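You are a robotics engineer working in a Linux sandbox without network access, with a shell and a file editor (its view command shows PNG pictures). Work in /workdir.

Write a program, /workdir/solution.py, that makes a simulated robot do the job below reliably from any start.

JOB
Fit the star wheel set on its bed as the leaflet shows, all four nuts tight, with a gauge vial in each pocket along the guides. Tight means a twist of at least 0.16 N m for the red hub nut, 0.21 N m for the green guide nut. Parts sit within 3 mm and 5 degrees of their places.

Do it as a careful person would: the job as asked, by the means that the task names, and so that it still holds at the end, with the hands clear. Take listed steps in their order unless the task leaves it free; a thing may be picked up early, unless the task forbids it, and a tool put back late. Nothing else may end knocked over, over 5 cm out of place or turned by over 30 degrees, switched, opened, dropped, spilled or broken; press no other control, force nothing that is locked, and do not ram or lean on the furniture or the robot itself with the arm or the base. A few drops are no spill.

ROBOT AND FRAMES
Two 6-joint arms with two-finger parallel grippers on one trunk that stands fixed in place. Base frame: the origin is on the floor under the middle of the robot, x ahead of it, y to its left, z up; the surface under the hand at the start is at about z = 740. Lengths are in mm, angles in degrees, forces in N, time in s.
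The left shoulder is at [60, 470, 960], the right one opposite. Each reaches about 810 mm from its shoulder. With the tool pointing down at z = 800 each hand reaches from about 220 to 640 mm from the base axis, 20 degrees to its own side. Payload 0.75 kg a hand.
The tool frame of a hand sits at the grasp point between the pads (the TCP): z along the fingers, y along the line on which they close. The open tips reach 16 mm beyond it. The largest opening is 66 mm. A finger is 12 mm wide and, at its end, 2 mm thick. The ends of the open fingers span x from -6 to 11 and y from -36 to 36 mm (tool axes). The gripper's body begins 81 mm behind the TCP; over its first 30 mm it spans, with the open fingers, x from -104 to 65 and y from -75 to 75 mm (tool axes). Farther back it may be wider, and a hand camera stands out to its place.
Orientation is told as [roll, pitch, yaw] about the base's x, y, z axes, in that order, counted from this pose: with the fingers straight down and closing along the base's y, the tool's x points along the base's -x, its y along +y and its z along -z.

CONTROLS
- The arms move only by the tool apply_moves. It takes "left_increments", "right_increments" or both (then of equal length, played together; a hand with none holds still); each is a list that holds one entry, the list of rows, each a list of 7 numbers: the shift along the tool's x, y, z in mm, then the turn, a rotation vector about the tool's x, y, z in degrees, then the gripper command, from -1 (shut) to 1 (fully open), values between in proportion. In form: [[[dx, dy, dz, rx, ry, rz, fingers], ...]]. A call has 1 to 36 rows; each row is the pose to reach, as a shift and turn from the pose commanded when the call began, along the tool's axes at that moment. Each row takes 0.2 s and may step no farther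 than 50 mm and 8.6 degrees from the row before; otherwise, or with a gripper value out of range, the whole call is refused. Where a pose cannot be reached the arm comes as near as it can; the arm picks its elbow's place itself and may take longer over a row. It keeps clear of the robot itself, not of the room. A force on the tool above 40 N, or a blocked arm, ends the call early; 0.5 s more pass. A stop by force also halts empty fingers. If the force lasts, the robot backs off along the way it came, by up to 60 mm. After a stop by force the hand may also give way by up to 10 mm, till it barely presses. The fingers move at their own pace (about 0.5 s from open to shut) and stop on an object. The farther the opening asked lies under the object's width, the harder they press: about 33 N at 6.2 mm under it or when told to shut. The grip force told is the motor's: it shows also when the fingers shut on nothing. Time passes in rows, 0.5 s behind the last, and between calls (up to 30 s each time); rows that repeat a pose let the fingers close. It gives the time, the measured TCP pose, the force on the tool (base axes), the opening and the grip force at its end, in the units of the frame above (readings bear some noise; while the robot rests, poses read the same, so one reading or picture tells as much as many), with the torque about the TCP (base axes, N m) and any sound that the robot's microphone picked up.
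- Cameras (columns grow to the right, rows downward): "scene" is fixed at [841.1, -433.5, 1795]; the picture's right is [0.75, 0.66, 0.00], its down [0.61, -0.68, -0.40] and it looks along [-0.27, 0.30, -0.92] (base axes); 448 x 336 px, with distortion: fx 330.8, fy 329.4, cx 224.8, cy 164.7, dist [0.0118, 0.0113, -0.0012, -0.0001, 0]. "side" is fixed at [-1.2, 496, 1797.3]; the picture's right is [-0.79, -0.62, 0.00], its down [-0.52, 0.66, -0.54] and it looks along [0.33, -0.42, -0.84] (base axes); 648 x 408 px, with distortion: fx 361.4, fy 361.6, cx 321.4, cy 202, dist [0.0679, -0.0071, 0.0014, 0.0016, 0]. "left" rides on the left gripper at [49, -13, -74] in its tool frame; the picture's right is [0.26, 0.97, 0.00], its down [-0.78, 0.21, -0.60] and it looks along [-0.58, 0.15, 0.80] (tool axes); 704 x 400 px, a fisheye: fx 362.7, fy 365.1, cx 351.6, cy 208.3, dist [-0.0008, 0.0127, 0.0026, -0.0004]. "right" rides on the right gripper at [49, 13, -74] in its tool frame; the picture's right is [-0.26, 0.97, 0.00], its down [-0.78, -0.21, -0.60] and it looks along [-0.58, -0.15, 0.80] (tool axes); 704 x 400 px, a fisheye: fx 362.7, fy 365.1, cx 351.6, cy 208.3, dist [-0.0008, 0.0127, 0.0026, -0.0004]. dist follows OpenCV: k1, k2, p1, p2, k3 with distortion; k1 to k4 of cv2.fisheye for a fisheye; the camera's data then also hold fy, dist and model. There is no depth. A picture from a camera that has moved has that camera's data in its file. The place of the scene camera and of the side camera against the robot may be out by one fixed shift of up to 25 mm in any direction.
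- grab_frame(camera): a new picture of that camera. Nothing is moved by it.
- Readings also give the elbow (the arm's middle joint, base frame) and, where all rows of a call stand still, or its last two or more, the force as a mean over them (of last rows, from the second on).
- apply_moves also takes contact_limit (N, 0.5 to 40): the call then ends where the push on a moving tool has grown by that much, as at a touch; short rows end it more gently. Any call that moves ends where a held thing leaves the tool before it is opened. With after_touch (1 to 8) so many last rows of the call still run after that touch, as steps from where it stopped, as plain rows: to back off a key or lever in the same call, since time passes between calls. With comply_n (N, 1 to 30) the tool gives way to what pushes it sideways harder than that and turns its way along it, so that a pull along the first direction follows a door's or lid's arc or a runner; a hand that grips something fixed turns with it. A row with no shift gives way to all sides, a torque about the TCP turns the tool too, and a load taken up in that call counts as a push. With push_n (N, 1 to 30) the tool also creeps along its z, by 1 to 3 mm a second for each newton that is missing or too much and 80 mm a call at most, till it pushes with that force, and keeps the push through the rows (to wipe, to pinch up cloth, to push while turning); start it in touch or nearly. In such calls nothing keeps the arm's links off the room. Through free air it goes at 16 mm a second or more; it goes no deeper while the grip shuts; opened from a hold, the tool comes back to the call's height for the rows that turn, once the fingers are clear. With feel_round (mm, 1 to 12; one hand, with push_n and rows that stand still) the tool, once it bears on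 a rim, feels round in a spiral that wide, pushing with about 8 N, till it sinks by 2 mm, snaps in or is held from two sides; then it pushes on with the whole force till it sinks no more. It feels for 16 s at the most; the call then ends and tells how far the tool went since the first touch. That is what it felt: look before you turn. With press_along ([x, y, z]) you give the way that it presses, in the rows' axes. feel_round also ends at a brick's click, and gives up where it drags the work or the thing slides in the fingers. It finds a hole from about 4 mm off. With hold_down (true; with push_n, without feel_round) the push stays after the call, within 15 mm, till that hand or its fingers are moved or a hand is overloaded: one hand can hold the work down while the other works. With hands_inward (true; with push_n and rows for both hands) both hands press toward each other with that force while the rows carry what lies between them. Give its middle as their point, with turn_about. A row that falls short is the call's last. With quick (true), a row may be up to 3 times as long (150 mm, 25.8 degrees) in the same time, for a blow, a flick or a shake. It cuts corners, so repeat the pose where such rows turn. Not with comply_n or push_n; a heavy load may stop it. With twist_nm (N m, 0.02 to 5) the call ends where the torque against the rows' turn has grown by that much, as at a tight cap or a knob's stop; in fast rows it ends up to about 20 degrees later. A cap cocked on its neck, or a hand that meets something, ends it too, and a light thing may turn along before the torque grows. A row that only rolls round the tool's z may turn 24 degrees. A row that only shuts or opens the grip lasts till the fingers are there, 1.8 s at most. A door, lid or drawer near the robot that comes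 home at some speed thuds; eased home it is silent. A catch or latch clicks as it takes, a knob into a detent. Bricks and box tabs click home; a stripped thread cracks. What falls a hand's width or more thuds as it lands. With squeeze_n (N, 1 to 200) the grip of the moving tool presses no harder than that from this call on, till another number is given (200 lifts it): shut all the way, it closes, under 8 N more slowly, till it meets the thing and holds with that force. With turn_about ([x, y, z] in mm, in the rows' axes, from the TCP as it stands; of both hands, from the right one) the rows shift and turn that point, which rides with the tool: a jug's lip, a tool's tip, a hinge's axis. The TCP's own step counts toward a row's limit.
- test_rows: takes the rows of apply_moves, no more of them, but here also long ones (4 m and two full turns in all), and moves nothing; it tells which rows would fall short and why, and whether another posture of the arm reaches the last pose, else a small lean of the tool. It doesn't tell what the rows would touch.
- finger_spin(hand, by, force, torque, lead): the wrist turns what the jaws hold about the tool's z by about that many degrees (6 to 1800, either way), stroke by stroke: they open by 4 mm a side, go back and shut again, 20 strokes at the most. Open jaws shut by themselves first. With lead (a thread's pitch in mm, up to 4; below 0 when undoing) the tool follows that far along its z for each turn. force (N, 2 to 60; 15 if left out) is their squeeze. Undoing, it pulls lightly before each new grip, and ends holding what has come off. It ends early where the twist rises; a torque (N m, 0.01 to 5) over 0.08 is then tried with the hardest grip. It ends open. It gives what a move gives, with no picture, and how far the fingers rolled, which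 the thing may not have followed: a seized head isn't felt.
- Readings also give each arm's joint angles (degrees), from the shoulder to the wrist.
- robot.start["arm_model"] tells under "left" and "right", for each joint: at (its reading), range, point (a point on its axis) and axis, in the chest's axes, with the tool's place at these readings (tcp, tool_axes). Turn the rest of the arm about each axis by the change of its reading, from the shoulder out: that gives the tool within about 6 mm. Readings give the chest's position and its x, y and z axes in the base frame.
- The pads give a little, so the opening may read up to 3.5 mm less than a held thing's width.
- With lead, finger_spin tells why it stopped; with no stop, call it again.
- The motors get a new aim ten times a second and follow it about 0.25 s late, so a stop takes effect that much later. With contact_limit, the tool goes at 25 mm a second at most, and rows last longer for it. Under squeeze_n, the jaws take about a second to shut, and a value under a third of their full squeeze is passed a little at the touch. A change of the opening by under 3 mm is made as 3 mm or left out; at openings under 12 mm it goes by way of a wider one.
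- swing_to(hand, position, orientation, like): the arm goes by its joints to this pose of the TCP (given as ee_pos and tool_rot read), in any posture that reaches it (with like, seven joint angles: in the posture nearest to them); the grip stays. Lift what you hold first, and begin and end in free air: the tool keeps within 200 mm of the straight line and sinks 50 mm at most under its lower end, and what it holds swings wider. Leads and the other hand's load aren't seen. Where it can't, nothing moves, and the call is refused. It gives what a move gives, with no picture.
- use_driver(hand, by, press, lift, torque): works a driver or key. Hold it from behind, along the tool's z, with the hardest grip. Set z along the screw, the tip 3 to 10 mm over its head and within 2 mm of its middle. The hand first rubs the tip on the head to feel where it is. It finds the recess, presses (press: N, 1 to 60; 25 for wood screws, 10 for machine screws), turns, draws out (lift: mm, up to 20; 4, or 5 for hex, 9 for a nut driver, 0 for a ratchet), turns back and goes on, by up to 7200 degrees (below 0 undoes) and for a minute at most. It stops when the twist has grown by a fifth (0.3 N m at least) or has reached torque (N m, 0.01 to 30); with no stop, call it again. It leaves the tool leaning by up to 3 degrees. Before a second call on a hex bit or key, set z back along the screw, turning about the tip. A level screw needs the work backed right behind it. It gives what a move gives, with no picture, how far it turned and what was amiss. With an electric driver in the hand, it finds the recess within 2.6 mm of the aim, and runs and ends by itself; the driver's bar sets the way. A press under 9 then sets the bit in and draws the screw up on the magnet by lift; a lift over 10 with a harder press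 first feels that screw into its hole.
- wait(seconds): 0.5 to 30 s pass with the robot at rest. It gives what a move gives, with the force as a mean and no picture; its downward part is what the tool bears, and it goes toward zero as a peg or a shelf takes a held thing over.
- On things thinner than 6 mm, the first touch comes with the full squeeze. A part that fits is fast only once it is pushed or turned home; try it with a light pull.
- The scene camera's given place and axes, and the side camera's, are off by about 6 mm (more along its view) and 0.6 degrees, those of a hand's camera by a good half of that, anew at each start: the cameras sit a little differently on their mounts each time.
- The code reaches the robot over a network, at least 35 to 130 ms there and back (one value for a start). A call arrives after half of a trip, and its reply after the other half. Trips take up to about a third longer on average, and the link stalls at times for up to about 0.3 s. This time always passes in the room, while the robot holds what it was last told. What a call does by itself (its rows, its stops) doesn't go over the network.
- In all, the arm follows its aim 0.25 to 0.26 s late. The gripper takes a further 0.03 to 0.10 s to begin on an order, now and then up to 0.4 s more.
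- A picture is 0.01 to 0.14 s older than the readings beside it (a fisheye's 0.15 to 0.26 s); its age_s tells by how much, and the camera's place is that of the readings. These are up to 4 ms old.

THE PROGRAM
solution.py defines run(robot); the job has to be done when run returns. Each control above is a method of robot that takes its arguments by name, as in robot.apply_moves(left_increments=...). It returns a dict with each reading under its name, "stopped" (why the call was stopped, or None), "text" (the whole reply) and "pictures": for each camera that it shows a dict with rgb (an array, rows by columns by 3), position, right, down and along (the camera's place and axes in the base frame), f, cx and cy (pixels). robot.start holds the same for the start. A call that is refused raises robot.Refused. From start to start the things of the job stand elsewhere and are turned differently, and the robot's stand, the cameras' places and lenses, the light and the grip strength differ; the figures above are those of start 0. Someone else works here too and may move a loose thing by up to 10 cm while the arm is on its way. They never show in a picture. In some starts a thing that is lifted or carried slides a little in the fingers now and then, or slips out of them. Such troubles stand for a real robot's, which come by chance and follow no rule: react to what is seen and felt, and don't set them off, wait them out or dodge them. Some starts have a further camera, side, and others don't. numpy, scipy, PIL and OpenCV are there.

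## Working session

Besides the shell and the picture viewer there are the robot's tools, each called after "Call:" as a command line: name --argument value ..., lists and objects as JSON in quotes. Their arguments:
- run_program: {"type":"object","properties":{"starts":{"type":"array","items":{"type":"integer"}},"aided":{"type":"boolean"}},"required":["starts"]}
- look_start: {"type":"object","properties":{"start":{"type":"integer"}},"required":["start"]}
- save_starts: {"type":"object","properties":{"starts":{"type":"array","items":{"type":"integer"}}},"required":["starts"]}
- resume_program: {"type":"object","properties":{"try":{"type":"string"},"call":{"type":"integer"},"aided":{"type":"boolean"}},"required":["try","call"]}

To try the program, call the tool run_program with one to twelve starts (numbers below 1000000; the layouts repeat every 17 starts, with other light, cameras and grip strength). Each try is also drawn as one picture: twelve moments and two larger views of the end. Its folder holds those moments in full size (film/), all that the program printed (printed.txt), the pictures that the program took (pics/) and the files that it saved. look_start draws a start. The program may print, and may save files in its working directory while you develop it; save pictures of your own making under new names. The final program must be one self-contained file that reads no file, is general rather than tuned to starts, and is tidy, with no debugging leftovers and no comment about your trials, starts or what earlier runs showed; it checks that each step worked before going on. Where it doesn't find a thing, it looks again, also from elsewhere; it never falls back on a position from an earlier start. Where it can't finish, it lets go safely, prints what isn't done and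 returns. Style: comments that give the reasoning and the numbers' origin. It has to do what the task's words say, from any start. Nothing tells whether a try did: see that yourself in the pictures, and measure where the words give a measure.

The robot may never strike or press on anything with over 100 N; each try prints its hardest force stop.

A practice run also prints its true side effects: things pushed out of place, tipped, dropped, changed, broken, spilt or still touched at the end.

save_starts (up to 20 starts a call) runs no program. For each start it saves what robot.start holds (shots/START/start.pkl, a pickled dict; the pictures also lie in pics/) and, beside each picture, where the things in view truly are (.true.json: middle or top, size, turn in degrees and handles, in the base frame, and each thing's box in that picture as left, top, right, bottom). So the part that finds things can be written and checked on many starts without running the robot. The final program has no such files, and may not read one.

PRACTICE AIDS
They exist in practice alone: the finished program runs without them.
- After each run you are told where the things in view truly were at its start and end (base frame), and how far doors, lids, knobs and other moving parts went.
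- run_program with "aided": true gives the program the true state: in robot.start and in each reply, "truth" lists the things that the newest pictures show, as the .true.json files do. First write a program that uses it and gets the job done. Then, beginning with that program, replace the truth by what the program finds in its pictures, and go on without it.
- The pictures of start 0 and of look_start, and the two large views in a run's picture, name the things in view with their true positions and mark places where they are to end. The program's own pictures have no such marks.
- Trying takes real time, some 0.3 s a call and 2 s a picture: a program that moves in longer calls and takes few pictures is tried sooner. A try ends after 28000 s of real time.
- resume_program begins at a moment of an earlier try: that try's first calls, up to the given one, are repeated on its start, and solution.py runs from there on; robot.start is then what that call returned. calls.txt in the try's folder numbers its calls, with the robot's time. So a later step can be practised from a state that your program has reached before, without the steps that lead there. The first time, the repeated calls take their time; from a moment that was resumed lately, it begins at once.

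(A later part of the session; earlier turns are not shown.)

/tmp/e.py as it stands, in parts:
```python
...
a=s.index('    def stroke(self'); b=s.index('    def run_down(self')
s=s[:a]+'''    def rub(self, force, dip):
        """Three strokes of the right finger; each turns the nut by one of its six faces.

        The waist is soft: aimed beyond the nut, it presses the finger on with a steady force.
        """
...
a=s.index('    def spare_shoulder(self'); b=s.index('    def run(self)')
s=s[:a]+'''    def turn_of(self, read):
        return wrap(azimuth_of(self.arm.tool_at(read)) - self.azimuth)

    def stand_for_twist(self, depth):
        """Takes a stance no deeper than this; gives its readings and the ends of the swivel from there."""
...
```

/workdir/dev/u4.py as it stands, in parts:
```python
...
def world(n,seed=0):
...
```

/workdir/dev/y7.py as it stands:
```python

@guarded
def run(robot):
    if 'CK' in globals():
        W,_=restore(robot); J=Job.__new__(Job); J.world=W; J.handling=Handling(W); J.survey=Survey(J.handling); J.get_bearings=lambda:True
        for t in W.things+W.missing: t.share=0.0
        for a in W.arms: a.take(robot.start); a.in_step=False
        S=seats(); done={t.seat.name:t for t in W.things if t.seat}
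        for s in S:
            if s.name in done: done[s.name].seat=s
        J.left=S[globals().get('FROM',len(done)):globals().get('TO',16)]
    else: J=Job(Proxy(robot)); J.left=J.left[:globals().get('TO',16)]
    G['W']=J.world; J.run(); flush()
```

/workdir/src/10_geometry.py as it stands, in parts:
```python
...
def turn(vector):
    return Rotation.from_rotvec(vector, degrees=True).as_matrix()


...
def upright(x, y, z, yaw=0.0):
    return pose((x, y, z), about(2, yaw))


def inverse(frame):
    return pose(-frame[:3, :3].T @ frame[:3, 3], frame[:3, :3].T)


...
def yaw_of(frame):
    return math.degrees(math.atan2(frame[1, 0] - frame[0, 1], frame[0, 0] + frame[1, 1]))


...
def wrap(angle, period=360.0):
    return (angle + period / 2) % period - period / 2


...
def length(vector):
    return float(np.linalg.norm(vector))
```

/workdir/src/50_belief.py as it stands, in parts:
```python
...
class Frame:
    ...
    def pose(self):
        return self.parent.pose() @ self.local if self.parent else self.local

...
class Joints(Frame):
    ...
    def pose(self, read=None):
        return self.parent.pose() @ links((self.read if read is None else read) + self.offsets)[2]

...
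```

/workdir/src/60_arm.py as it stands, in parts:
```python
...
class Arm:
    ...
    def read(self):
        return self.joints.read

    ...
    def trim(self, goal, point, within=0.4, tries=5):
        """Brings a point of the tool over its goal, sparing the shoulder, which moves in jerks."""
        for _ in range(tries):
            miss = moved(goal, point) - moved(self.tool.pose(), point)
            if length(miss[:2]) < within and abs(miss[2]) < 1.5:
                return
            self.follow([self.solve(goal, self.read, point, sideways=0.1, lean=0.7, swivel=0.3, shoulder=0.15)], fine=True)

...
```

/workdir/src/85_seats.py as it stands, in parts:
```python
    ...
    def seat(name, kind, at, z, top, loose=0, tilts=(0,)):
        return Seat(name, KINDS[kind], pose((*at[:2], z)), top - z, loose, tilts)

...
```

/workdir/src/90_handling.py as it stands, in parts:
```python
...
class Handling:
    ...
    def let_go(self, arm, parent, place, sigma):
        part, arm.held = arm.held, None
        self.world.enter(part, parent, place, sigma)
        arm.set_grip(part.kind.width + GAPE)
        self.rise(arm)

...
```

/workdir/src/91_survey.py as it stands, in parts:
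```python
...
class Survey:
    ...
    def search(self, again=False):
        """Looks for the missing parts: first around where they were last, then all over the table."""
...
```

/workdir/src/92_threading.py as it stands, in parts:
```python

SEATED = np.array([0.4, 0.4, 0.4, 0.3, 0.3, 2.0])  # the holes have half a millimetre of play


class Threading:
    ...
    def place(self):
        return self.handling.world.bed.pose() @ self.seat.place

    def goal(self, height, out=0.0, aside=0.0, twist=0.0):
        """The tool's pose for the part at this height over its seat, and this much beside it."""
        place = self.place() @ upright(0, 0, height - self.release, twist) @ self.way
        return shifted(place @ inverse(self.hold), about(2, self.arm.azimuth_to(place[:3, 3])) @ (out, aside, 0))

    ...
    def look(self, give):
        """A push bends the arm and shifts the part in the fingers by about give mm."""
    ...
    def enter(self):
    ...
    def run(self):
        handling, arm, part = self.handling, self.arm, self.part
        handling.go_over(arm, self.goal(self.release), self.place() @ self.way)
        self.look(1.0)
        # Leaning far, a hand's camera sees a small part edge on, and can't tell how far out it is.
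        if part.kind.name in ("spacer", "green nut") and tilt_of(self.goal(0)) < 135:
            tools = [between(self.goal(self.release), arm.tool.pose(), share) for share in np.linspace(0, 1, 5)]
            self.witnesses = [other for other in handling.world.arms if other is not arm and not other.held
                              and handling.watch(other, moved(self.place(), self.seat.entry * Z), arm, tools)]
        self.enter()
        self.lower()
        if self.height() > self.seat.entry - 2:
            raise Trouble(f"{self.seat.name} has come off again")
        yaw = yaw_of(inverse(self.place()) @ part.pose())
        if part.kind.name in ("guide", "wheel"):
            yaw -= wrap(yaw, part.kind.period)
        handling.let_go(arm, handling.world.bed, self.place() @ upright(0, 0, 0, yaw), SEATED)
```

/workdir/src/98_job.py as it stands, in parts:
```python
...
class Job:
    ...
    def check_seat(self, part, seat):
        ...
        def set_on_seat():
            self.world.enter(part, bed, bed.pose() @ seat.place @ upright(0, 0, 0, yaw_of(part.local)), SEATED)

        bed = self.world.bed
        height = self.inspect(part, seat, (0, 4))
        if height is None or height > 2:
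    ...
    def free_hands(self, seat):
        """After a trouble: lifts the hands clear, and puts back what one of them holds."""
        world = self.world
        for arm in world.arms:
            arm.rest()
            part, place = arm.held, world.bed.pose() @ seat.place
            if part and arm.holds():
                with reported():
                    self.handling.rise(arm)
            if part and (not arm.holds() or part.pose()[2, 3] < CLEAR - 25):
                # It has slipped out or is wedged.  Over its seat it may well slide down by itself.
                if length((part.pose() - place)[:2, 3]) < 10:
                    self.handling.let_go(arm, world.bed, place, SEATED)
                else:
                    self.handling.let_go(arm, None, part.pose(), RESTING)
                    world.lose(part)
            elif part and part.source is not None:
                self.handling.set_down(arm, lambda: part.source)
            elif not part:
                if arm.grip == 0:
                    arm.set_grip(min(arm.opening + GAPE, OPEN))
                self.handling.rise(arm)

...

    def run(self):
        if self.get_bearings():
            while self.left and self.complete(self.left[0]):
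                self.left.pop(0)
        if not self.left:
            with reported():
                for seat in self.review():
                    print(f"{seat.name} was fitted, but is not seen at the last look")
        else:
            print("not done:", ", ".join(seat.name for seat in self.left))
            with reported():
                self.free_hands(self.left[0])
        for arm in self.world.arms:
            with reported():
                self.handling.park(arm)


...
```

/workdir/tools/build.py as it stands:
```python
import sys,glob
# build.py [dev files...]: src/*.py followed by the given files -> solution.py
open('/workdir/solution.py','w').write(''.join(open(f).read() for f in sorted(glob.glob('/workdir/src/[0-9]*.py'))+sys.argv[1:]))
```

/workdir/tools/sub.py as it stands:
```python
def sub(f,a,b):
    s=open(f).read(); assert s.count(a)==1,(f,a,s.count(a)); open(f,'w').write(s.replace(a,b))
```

View /tmp/a.png

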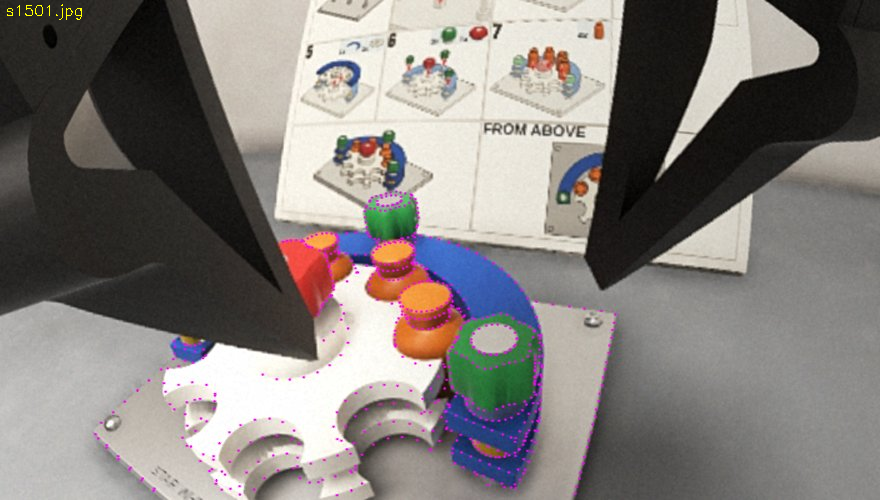

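```bash
cd /workdir && grep -h "^THREAD.*vial" runs/050_start*/out.txt | grep -o " h[0-9]* " | sort | uniq -c; PYTHONPATH=tools python - <<'E'
from sub import sub
f='src/92_threading.py'
sub(f,'''SEATED = np.array([0.4, 0.4, 0.4, 0.3, 0.3, 2.0])  # the holes have half a millimetre of play
''','''def seated(bed, seat, yaw=0.0):
    """The parent, pose and doubt of a part that lies on a seat, turned by about this yaw."""
    # The holes have half a millimetre of play, the pockets two; posts and square shaft fix the turn.
    play = 1.2 if seat.kind.name == "vial" else 0.4
    yaw, doubt = (yaw - wrap(yaw, seat.kind.period), 0.7) if seat.kind.name in ("guide", "wheel") else (yaw, 2.0)
    return bed, bed.pose() @ seat.place @ upright(0, 0, 0, yaw), (play, play, 0.4, 0.3, 0.3, doubt)
''')
sub(f,'''    def run(self):
        handling, arm, part''','''    def centre(self):
        """Only a vial has so much play that it could end 3 mm from its place."""
        for _ in range(4):
            if length((self.part.pose() - self.place())[:2, 3]) < 1.2:
                return
            self.arm.trim(self.goal(self.release + 2.5), self.hold[:3, 3])
            self.look(0.4)

    def run(self):
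        handling, arm, part''')
sub(f,'''        yaw = yaw_of(inverse(self.place()) @ part.pose())
        if part.kind.name in ("guide", "wheel"):
            yaw -= wrap(yaw, part.kind.period)
        handling.let_go(arm, handling.world.bed, self.place() @ upright(0, 0, 0, yaw), SEATED)
''','''        if part.kind.name == "vial":
            self.centre()
        handling.let_go(arm, *seated(handling.world.bed, self.seat, yaw_of(inverse(self.place()) @ part.pose())))
''')
f='src/98_job.py'
sub(f,'''            self.world.enter(part, bed, bed.pose() @ seat.place @ upright(0, 0, 0, yaw_of(part.local)), SEATED)

        bed = self.world.bed
''','''            self.world.enter(part, *seated(self.world.bed, seat, yaw_of(part.local)))

''')
sub(f,'self.handling.let_go(arm, world.bed, place, SEATED)','self.handling.let_go(arm, *seated(world.bed, seat))')
E
grep -n SEATED src/*.py; cat src/20_shapes.py | head -40; sed -n 60,193p src/30_vision.py
```

```text
     28  h0 
      5  h13 
      5  h17 
      3  h4 
# ---------------------------------------------------------------------------------------------
# Solids: their edges as a camera sees them, and what they hide.
# ---------------------------------------------------------------------------------------------

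def arc(radius, start=0.0, end=360.0, middle=(0, 0), count=48):
    angles = np.radians(np.linspace(start, end, count, endpoint=abs(end - start) < 360))
    return np.c_[np.cos(angles), np.sin(angles)] * radius + middle


def box(x0, x1, y0, y1):
    return np.array([(x0, y0), (x1, y0), (x1, y1), (x0, y1)], float)


def level(outline, z):
    return np.c_[outline, np.full(len(outline), z)]


def wall(rings, spacing):
    """Samples of the edges of a wall through rising rings: point, step, both faces' normals."""
    rings = np.array(rings)
    ahead = np.roll(rings, -1, 1)
    faces = unit(np.cross(ahead[:-1] + ahead[1:] - rings[:-1] - rings[1:], rings[1:] + ahead[1:] - rings[:-1] - ahead[:-1]))
    cap = np.tile(Z, (1, rings.shape[1], 1))
    capped = np.concatenate([-cap, faces, cap])
    around = np.concatenate([rings, ahead - rings, capped[:-1], capped[1:]], 2).reshape(-1, 12)
    upward = np.concatenate([rings[:-1], rings[1:] - rings[:-1], np.roll(faces, 1, 1), faces], 2).reshape(-1, 12)
    edges = np.vstack([around, upward])
    counts = np.ceil(np.linalg.norm(edges[:, 3:6], axis=1) / spacing).astype(int)
    samples = np.repeat(edges, counts, 0)
    samples[:, 3:6] /= np.repeat(counts, counts)[:, None]
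    samples[:, :3] += samples[:, 3:6] * (np.concatenate([np.arange(n) for n in counts]) + 0.5)[:, None]
    return samples


class Solid:
    """An anticlockwise outline, scaled along z by a profile of (scale, z), with upright holes."""

    CELL = 0.25  # of the raster that tells how far a point lies from the outline
    RIM = 40  # that raster's border, in cells

        """The slope that noise alone gives: most of a picture is plain table and wall."""
        return max(0.35, float(np.median(np.sqrt((self.slopes[0] ** 2 + self.slopes[1] ** 2).mean(2))[~self.blind])))

    @cached_property
    def edge_maps(self):
        """For each direction, how near an edge of that direction is, less the clutter around."""
        gx, gy = self.slopes
        xx, yy, xy = (cv2.GaussianBlur(m.mean(2), (0, 0), 0.7) for m in (gx * gx, gy * gy, gx * gy))
        angle, strength = 0.5 * np.arctan2(2 * xy, xx - yy), np.sqrt(np.hypot(xx - yy, 2 * xy))
        v, u = np.indices(angle.shape, np.float32)
        ridge = (strength > 2 * self.grain) & ~self.blind
        for side in (-1, 1):
            ridge &= strength >= cv2.remap(strength, u + side * np.cos(angle), v + side * np.sin(angle), cv2.INTER_LINEAR)
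        maps = []
        for k in range(self.BINS):
            chosen = ridge & (np.abs(wrap(angle - k * np.pi / self.BINS, np.pi)) < np.pi / self.BINS)
            near = np.exp(-cv2.distanceTransform((~chosen).astype(np.uint8), cv2.DIST_L2, 3) ** 2 / (2 * 2.5 ** 2))
            maps.append(near - cv2.blur(near, (25, 25)))
        return np.array(maps)

    def edges_across(self, pixels, normals, reach):
        """Offsets and weights of the edges met along each normal within reach pixels."""
        offsets = np.arange(-reach - 1, reach + 1.1, 0.5)
        spots = (pixels[:, None] + normals[:, None] * offsets[:, None]).astype(np.float32)
        tangents = (normals[:, ::-1] * (-1, 1)).astype(np.float32)[:, None]
        gx, gy = (sum(cv2.remap(slope, spots + side * tangents, None, cv2.INTER_CUBIC, borderMode=cv2.BORDER_REPLICATE)
                      for side in (-1.5, 0, 1.5)) / 3 for slope in self.slopes)
        nx, ny = normals[:, 0, None, None], normals[:, 1, None, None]
        across, along = np.sqrt(((gx * nx + gy * ny) ** 2).mean(2)), np.sqrt(((gy * nx - gx * ny) ** 2).mean(2))
        before, here, after = across[:, :-2], across[:, 1:-1], across[:, 2:]
        peak = (here > before) & (here >= after) & (along[:, 1:-1] < 0.6 * here) & self.open_at(spots[:, 1:-1], 2)
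        place = offsets[1:-1] + 0.25 * (before - after) / np.minimum(before - 2 * here + after, -1e-6) * peak
        # Faint edges count nearly as much as strong ones once they stand out of the grain, but
        # the halo of a strong edge right beside them does not.
        weight = peak * here ** 2 / (here ** 2 + (2.5 * self.grain) ** 2) * np.sqrt(here / (maximum_filter1d(here, 13, axis=1) + 1e-6))
        best = np.argsort(-weight, 1)[:, :6]
        return np.take_along_axis(place, best, 1), np.take_along_axis(weight, best, 1)


Fit = namedtuple("Fit", "pose state information score support")


def sighted(view, shape, frame, blockers=(), most=700):
    """The visible contour of a shape with this pose in the camera: points and steps, in its axes."""
    found = shape.contours(inverse(frame)[:3, 3])
    points = moved(frame, found[:, :3])
    found = found[view.open_at(view.pixels(points)) & (points[:, 2] > 10)]
    if len(found):
        # One sample in two pixels of contour is all the picture holds.
        ends = [view.pixels(moved(frame, found[:, :3] + k * found[:, 3:])) for k in (0, 1)]
        run = np.cumsum(np.linalg.norm(ends[1] - ends[0], axis=1))
        found = found[np.unique((run / max(2.0, run[-1] / (1.5 * most))).astype(int), return_index=True)[1]]
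    for blocker, place in [(shape, frame), *blockers]:
        found = found[~blocker.hides(inverse(place)[:3, 3], moved(inverse(place) @ frame, found[:, :3]))]
    return found[:, :3], found[:, 3:]


def fit(view, shape, guess, root, blockers=()):
    """Fits a shape to the picture's edges; None where too little of it is in view.

    guess is its pose in the camera, and may be off by nudge(root @ state) for a state of six
    standard normal numbers.  The result holds the pose, that state with its information matrix,
    a score, and for each sample of the contour how well it lies on an edge (0 to 1).
    """
    def placed(state):
        return guess @ nudge(root @ state)

    def linear(state, points, steps):
        pixels = view.pixels(moved(placed(state), points))
        normals = unit(view.pixels(moved(placed(state), points + 0.1 * steps)) - pixels)[:, ::-1] * (-1, 1)
        flow = np.stack([view.pixels(moved(placed(state + 0.01 * e), points)) - pixels for e in np.eye(6)], -1) / 0.01
        return pixels, normals, flow

    def refine(state, contour, widths):
        pixels, normals, flow = linear(state, *contour)
        slope = (flow * normals[..., None]).sum(1)
        offsets, weights = view.edges_across(pixels, normals, math.ceil(2.2 * widths[0]))
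        step = np.zeros(6)
        for width in widths:
            for _ in range(4):
                # Each sample is drawn to the edges near it; 0.15 stands for "no edge here".
                pull = weights * np.exp(-0.5 * ((offsets - (slope @ step)[:, None]) / width) ** 2)
                trust = pull.sum(1) / (pull.sum(1) + 0.15)
                target = (pull * offsets).sum(1) / (pull.sum(1) + 1e-9)
                # Neighbouring samples err alike, so each counts for a fifth.
                weighted = slope.T * (0.2 * trust / width ** 2)
                information = weighted @ slope + np.eye(6)
                step = np.linalg.solve(information, weighted @ target - state)
        support = (weights * np.exp(-0.5 * (offsets - (slope @ step)[:, None]) ** 2)).max(1)
        state = state + step
        return Fit(placed(state), state, information, 0.2 * support.sum() - 0.15 * state @ state, support)

    def best_of(starts, contour):
        return max((refine(refine(state, contour, (4.0, 3.0)).state, contour, (2.5, 1.8, 1.2)) for state in starts), key=lambda f: f.score)

    def voted(state, contour):
        """The states near this one that shift the whole contour onto the most edges."""
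        pixels, normals, flow = linear(state, *contour)
        search = int(min(90, 3 * np.linalg.norm(flow.mean(0), 2)))
        if search <= 5:
            return [state]
        grid = np.arange(-search, search + 1, 2)
        shifts = np.stack(np.meshgrid(grid, grid), -1)
        bins = np.round(np.arctan2(normals[:, 1], normals[:, 0]) / np.pi * view.BINS).astype(int) % view.BINS
        spots = np.clip(np.round(pixels).astype(int) + shifts[:, :, None], 0, view.size - 1)
        votes = view.edge_maps[bins, spots[..., 1], spots[..., 0]].sum(-1)
        peaks = np.argwhere(votes == cv2.dilate(votes, np.ones((3, 3))))
        peaks = peaks[np.argsort(-votes[tuple(peaks.T)])[:3 + search // 30]]
        flow = flow.reshape(-1, 6)
        solve = np.linalg.solve(flow.T @ flow / len(pixels) + 4 * np.eye(6), flow.T / len(pixels))
        return [state] + [state + solve @ np.tile(shifts[tuple(peak)], len(pixels)) for peak in peaks]

    contour = sighted(view, shape, guess, blockers, 300)
    if len(contour[0]) < 15:
        return None
    # Edges draw a contour in from about 4 pixels.  Where the doubt turns or swells it by more,
    # the search begins on both sides as well.
    _, normals, flow = linear(np.zeros(6), *contour)
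    _, sizes, ways = np.linalg.svd(((flow - flow.mean(0)) * normals[..., None]).sum(1) / len(flow) ** 0.5, full_matrices=False)
    seeds = [np.zeros(6)] + [side * way for size, way in zip(sizes[:2], ways) if size > 2.5 for side in (-1.3, 1.3)]
    found = best_of([start for seed in seeds for start in voted(seed, contour)], contour)
    # A stretch that has found no edge may lie beside it, if the rest of the contour lets it move:
    # a guide's arcs fit as well when its holes are missed.
    _, normals, flow = linear(found.state, *contour)
    adrift = (flow * normals[..., None]).sum(1)[found.support < 0.3]
    way = eigh(adrift.T @ adrift, found.information)[1][:, -1]
    pixels = np.abs(adrift @ way).max(initial=0)
    found = best_of([found.state] + [found.state + way * by / pixels for by in (-18, -9, 9, 18) if abs(by) < 10 * pixels], contour)
    for widths in ((2.0, 1.4, 1.0), (1.0, 0.8)):
        contour = sighted(view, shape, found.pose, blockers)
        if len(contour[0]) < 15:
            return None
        found = refine(found.state, contour, widths)
    return found
```

```bash
cd /workdir && PYTHONPATH=tools python - <<'E'
from sub import sub
sub('src/92_threading.py','self.goal(self.release + 2.5)','self.goal(max(self.release, 2.5))')
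E
for f in runs/050_start*/out.txt; do python - $f <<'E'
import sys,re
L=open(sys.argv[1]).read().split('\n'); th=None
for l in L:
    if l.startswith('THREAD') and 'vial' in l: th=re.search(r'at (\S+) degrees entry \S+ (\w) .* L(\d+) a(\S+) h(\d+)',l).groups()
    if th and l.strip().startswith('> rel'): last=l.strip()
    if th and 'SEATED' in l: print(sys.argv[1][14:17],th,last[6:],'=>',re.search(r'\(\[(.*?)\]',l)[1]); th=None
E
done
```

```text
119 ('22.5', 'l', '42', '1', '13') [-0.7 0.3 15.0] tilt [-0.2 -0.1] top 15.0 TRUE [-0.6 -0.9 15.0] 1 => 666.0, 52.0, 783.0
119 ('-22.5', 'l', '59', '10', '17') [0.1 -0.9 16.5] tilt [-0.3 0.3] top 16.5 TRUE [0.5 -0.9 17.0] 1 => 667.0, 8.0, 783.0
119 ('67.5', 'l', '31', '3', '0') [1.2 -1.0 0.3] tilt [-1.5 0.2] top 0.3 TRUE [1.2 -1.3 0.0] 1 => 637.0, 82.0, 783.0
119 ('-67.5', 'r', '43', '1', '0') [-1.4 -0.0 0.7] tilt [0.2 -0.2] top 0.7 TRUE [-0.9 -0.1 1.0] 2 => 635.0, -24.0, 783.0
120 ('22.5', 'l', '48', '-14', '4') [-1.5 0.3 5.0] tilt [0.7 -0.2] top 5.0 TRUE [0.3 -0.3 5.0] 1 => 667.0, 50.0, 783.0
120 ('-22.5', 'l', '61', '13', '17') [1.7 -0.1 18.4] tilt [-0.7 -0.2] top 18.4 TRUE [1.3 -0.5 18.0] 0 => 668.0, 6.0, 783.0
120 ('67.5', 'l', '36', '3', '0') [0.7 -0.6 0.8] tilt [-0.4 0.2] top 0.8 TRUE [1.3 -1.3 0.0] 1 => 637.0, 82.0, 783.0
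120 ('-67.5', 'r', '43', '1', '0') [1.3 -0.3 0.6] tilt [-0.0 0.0] top 0.6 TRUE [1.3 -0.6 0.0] 2 => 637.0, -23.0, 783.0
122 ('22.5', 'l', '36', '-11', '0') [-2.0 0.3 0.3] tilt [-0.6 -0.2] top 0.3 TRUE [-1.9 0.3 0.0] 1 => 617.0, 53.0, 783.0
122 ('-22.5', 'r', '42', '7', '0') [0.0 0.2 0.4] tilt [-0.3 -0.1] top 0.4 TRUE [-0.7 0.7 0.0] 1 => 617.0, 8.0, 783.0
122 ('67.5', 'l', '25', '-3', '0') [-0.7 -1.4 0.6] tilt [0.0 0.1] top 0.6 TRUE [0.7 -1.8 0.0] 1 => 586.0, 82.0, 783.0
122 ('-67.5', 'r', '31', '2', '0') [-0.4 -0.4 1.6] tilt [-0.1 0.0] top 1.6 TRUE [0.6 0.0 1.0] 1 => 586.0, -24.0, 783.0
123 ('22.5', 'l', '48', '-14', '4') [-1.3 -0.1 0.7] tilt [-0.1 0.3] top 0.7 TRUE [-1.1 -0.3 0.0] 1 => 666.0, 53.0, 783.0
123 ('-22.5', 'l', '53', '1', '13') [1.0 -0.9 12.6] tilt [-1.0 0.5] top 12.6 TRUE [0.6 -0.8 13.0] 1 => 669.0, 9.0, 783.0
123 ('67.5', 'l', '31', '1', '0') [0.5 -0.7 0.8] tilt [-0.1 0.2] top 0.8 TRUE [-0.1 -1.0 0.0] 1 => 636.0, 83.0, 783.0
123 ('-67.5', 'r', '43', '1', '0') [-0.4 0.2 0.3] tilt [-0.0 -0.2] top 0.3 TRUE [-0.2 0.7 0.0] 1 => 636.0, -23.0, 783.0
126 ('22.5', 'l', '48', '-14', '4') [-2.3 0.3 1.5] tilt [-0.2 0.2] top 1.5 TRUE [-1.9 0.3 1.0] 1 => 665.0, 54.0, 783.0
126 ('-22.5', 'r', '58', '7', '0') [0.3 0.8 0.4] tilt [-1.0 -0.4] top 0.4 TRUE [-1.4 -1.4 1.0] 1 => 667.0, 6.0, 783.0
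126 ('67.5', 'l', '37', '1', '0') [-1.7 -0.1 0.4] tilt [0.2 0.0] top 0.4 TRUE [-1.5 -0.7 0.0] 1 => 635.0, 84.0, 783.0
126 ('-67.5', 'r', '42', '1', '0') [-0.2 -0.7 0.6] tilt [-0.3 0.5] top 0.6 TRUE [0.6 0.0 0.0] 1 => 637.0, -24.0, 783.0
127 ('22.5', 'l', '42', '2', '13') [-0.5 -0.8 13.6] tilt [-0.3 0.1] top 13.6 TRUE [-1.2 -0.0 13.0] 1 => 666.0, 53.0, 783.0
127 ('-22.5', 'l', '60', '10', '17') [-0.4 -1.8 17.2] tilt [0.0 0.1] top 17.2 TRUE [0.5 -0.9 18.0] 1 => 666.0, 9.0, 783.0
127 ('67.5', 'l', '31', '1', '0') [0.1 -2.2 0.7] tilt [0.1 0.6] top 0.7 TRUE [0.5 -1.8 0.0] 1 => 636.0, 82.0, 783.0
127 ('-67.5', 'r', '43', '1', '0') [-2.3 -0.2 2.4] tilt [0.4 -0.2] top 2.4 TRUE [-1.5 -0.9 2.0] 2 => 635.0, -25.0, 783.0
128 ('22.5', 'l', '49', '-14', '0') [0.3 1.2 0.4] tilt [-0.3 0.0] top 0.4 TRUE [1.0 0.5 0.0] 1 => 668.0, 52.0, 783.0
128 ('-22.5', 'l', '52', '5', '13') [1.0 -0.1 11.4] tilt [-0.4 0.3] top 11.4 TRUE [0.0 0.0 11.0] 1 => 669.0, 8.0, 783.0
128 ('67.5', 'l', '31', '1', '0') [-0.4 -0.0 0.7] tilt [0.2 0.2] top 0.7 TRUE [0.8 -0.4 0.0] 1 => 638.0, 82.0, 783.0
128 ('-67.5', 'r', '43', '1', '0') [-0.3 0.1 0.6] tilt [-0.1 -0.1] top 0.6 TRUE [0.6 0.0 0.0] 1 => 636.0, -24.0, 783.0
129 ('22.5', 'l', '49', '-16', '0') [-0.9 0.5 0.4] tilt [-0.2 -0.1] top 0.4 TRUE [0.3 -0.2 0.0] 1 => 668.0, 52.0, 783.0
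129 ('-22.5', 'l', '59', '4', '17') [-0.5 -0.9 16.5] tilt [-0.1 0.1] top 16.5 TRUE [0.6 -0.8 17.0] 1 => 668.0, 7.0, 783.0
129 ('67.5', 'l', '31', '-2', '0') [-1.1 0.0 0.8] tilt [0.6 0.2] top 0.8 TRUE [-0.0 -1.0 0.0] 1 => 636.0, 83.0, 783.0
129 ('-67.5', 'r', '42', '-1', '0') [-1.2 0.7 1.0] tilt [-0.0 -0.0] top 1.0 TRUE [-1.1 1.3 1.0] 1 => 635.0, -24.0, 783.0
130 ('22.5', 'l', '48', '-16', '0') [2.8 -0.1 22.0] tilt [-0.5 0.6] top 22.0 TRUE [1.1 -0.9 21.0] 8 => 665.0, 54.0, 783.0
130 ('-22.5', 'l', '61', '13', '17') [-0.3 0.9 14.5] tilt [-0.1 -0.3] top 14.5 TRUE [-1.3 0.5 15.0] 1 => 668.0, 9.0, 783.0
130 ('67.5', 'l', '31', '1', '0') [0.2 0.1 0.3] tilt [-0.4 0.1] top 0.3 TRUE [-0.1 -1.0 0.0] 1 => 636.0, 83.0, 783.0
130 ('-67.5', 'r', '42', '1', '0') [-1.1 0.5 0.3] tilt [-0.1 -0.1] top 0.3 TRUE [-1.6 0.5 0.0] 2 => 635.0, -24.0, 783.0
134 ('22.5', 'l', '49', '-14', '0') [-0.5 0.3 0.5] tilt [-0.4 -0.3] top 0.5 TRUE [1.0 -0.9 0.0] 1 => 668.0, 51.0, 783.0
134 ('-22.5', 'l', '53', '4', '13') [2.2 -1.5 15.6] tilt [-0.5 0.4] top 15.6 TRUE [0.6 -0.8 18.0] 2 => 668.0, 8.0, 783.0
134 ('67.5', 'l', '32', '1', '0') [-1.5 -0.3 0.8] tilt [0.7 0.2] top 0.8 TRUE [-0.1 -1.0 0.0] 1 => 636.0, 83.0, 783.0
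134 ('-67.5', 'r', '42', '1', '0') [-0.8 -0.1 0.4] tilt [0.1 0.1] top 0.4 TRUE [-0.2 0.7 0.0] 1 => 636.0, -24.0, 783.0
```

```bash
cd /workdir && python tools/build.py && cp solution.py old/src_only_054.py && python -m pyflakes solution.py; python tools/build.py dev/h.py dev/spy.py dev/y7.py && python -c "import ast;ast.parse(open('solution.py').read())"
```

```text
python3.13: No module named pyflakes
```

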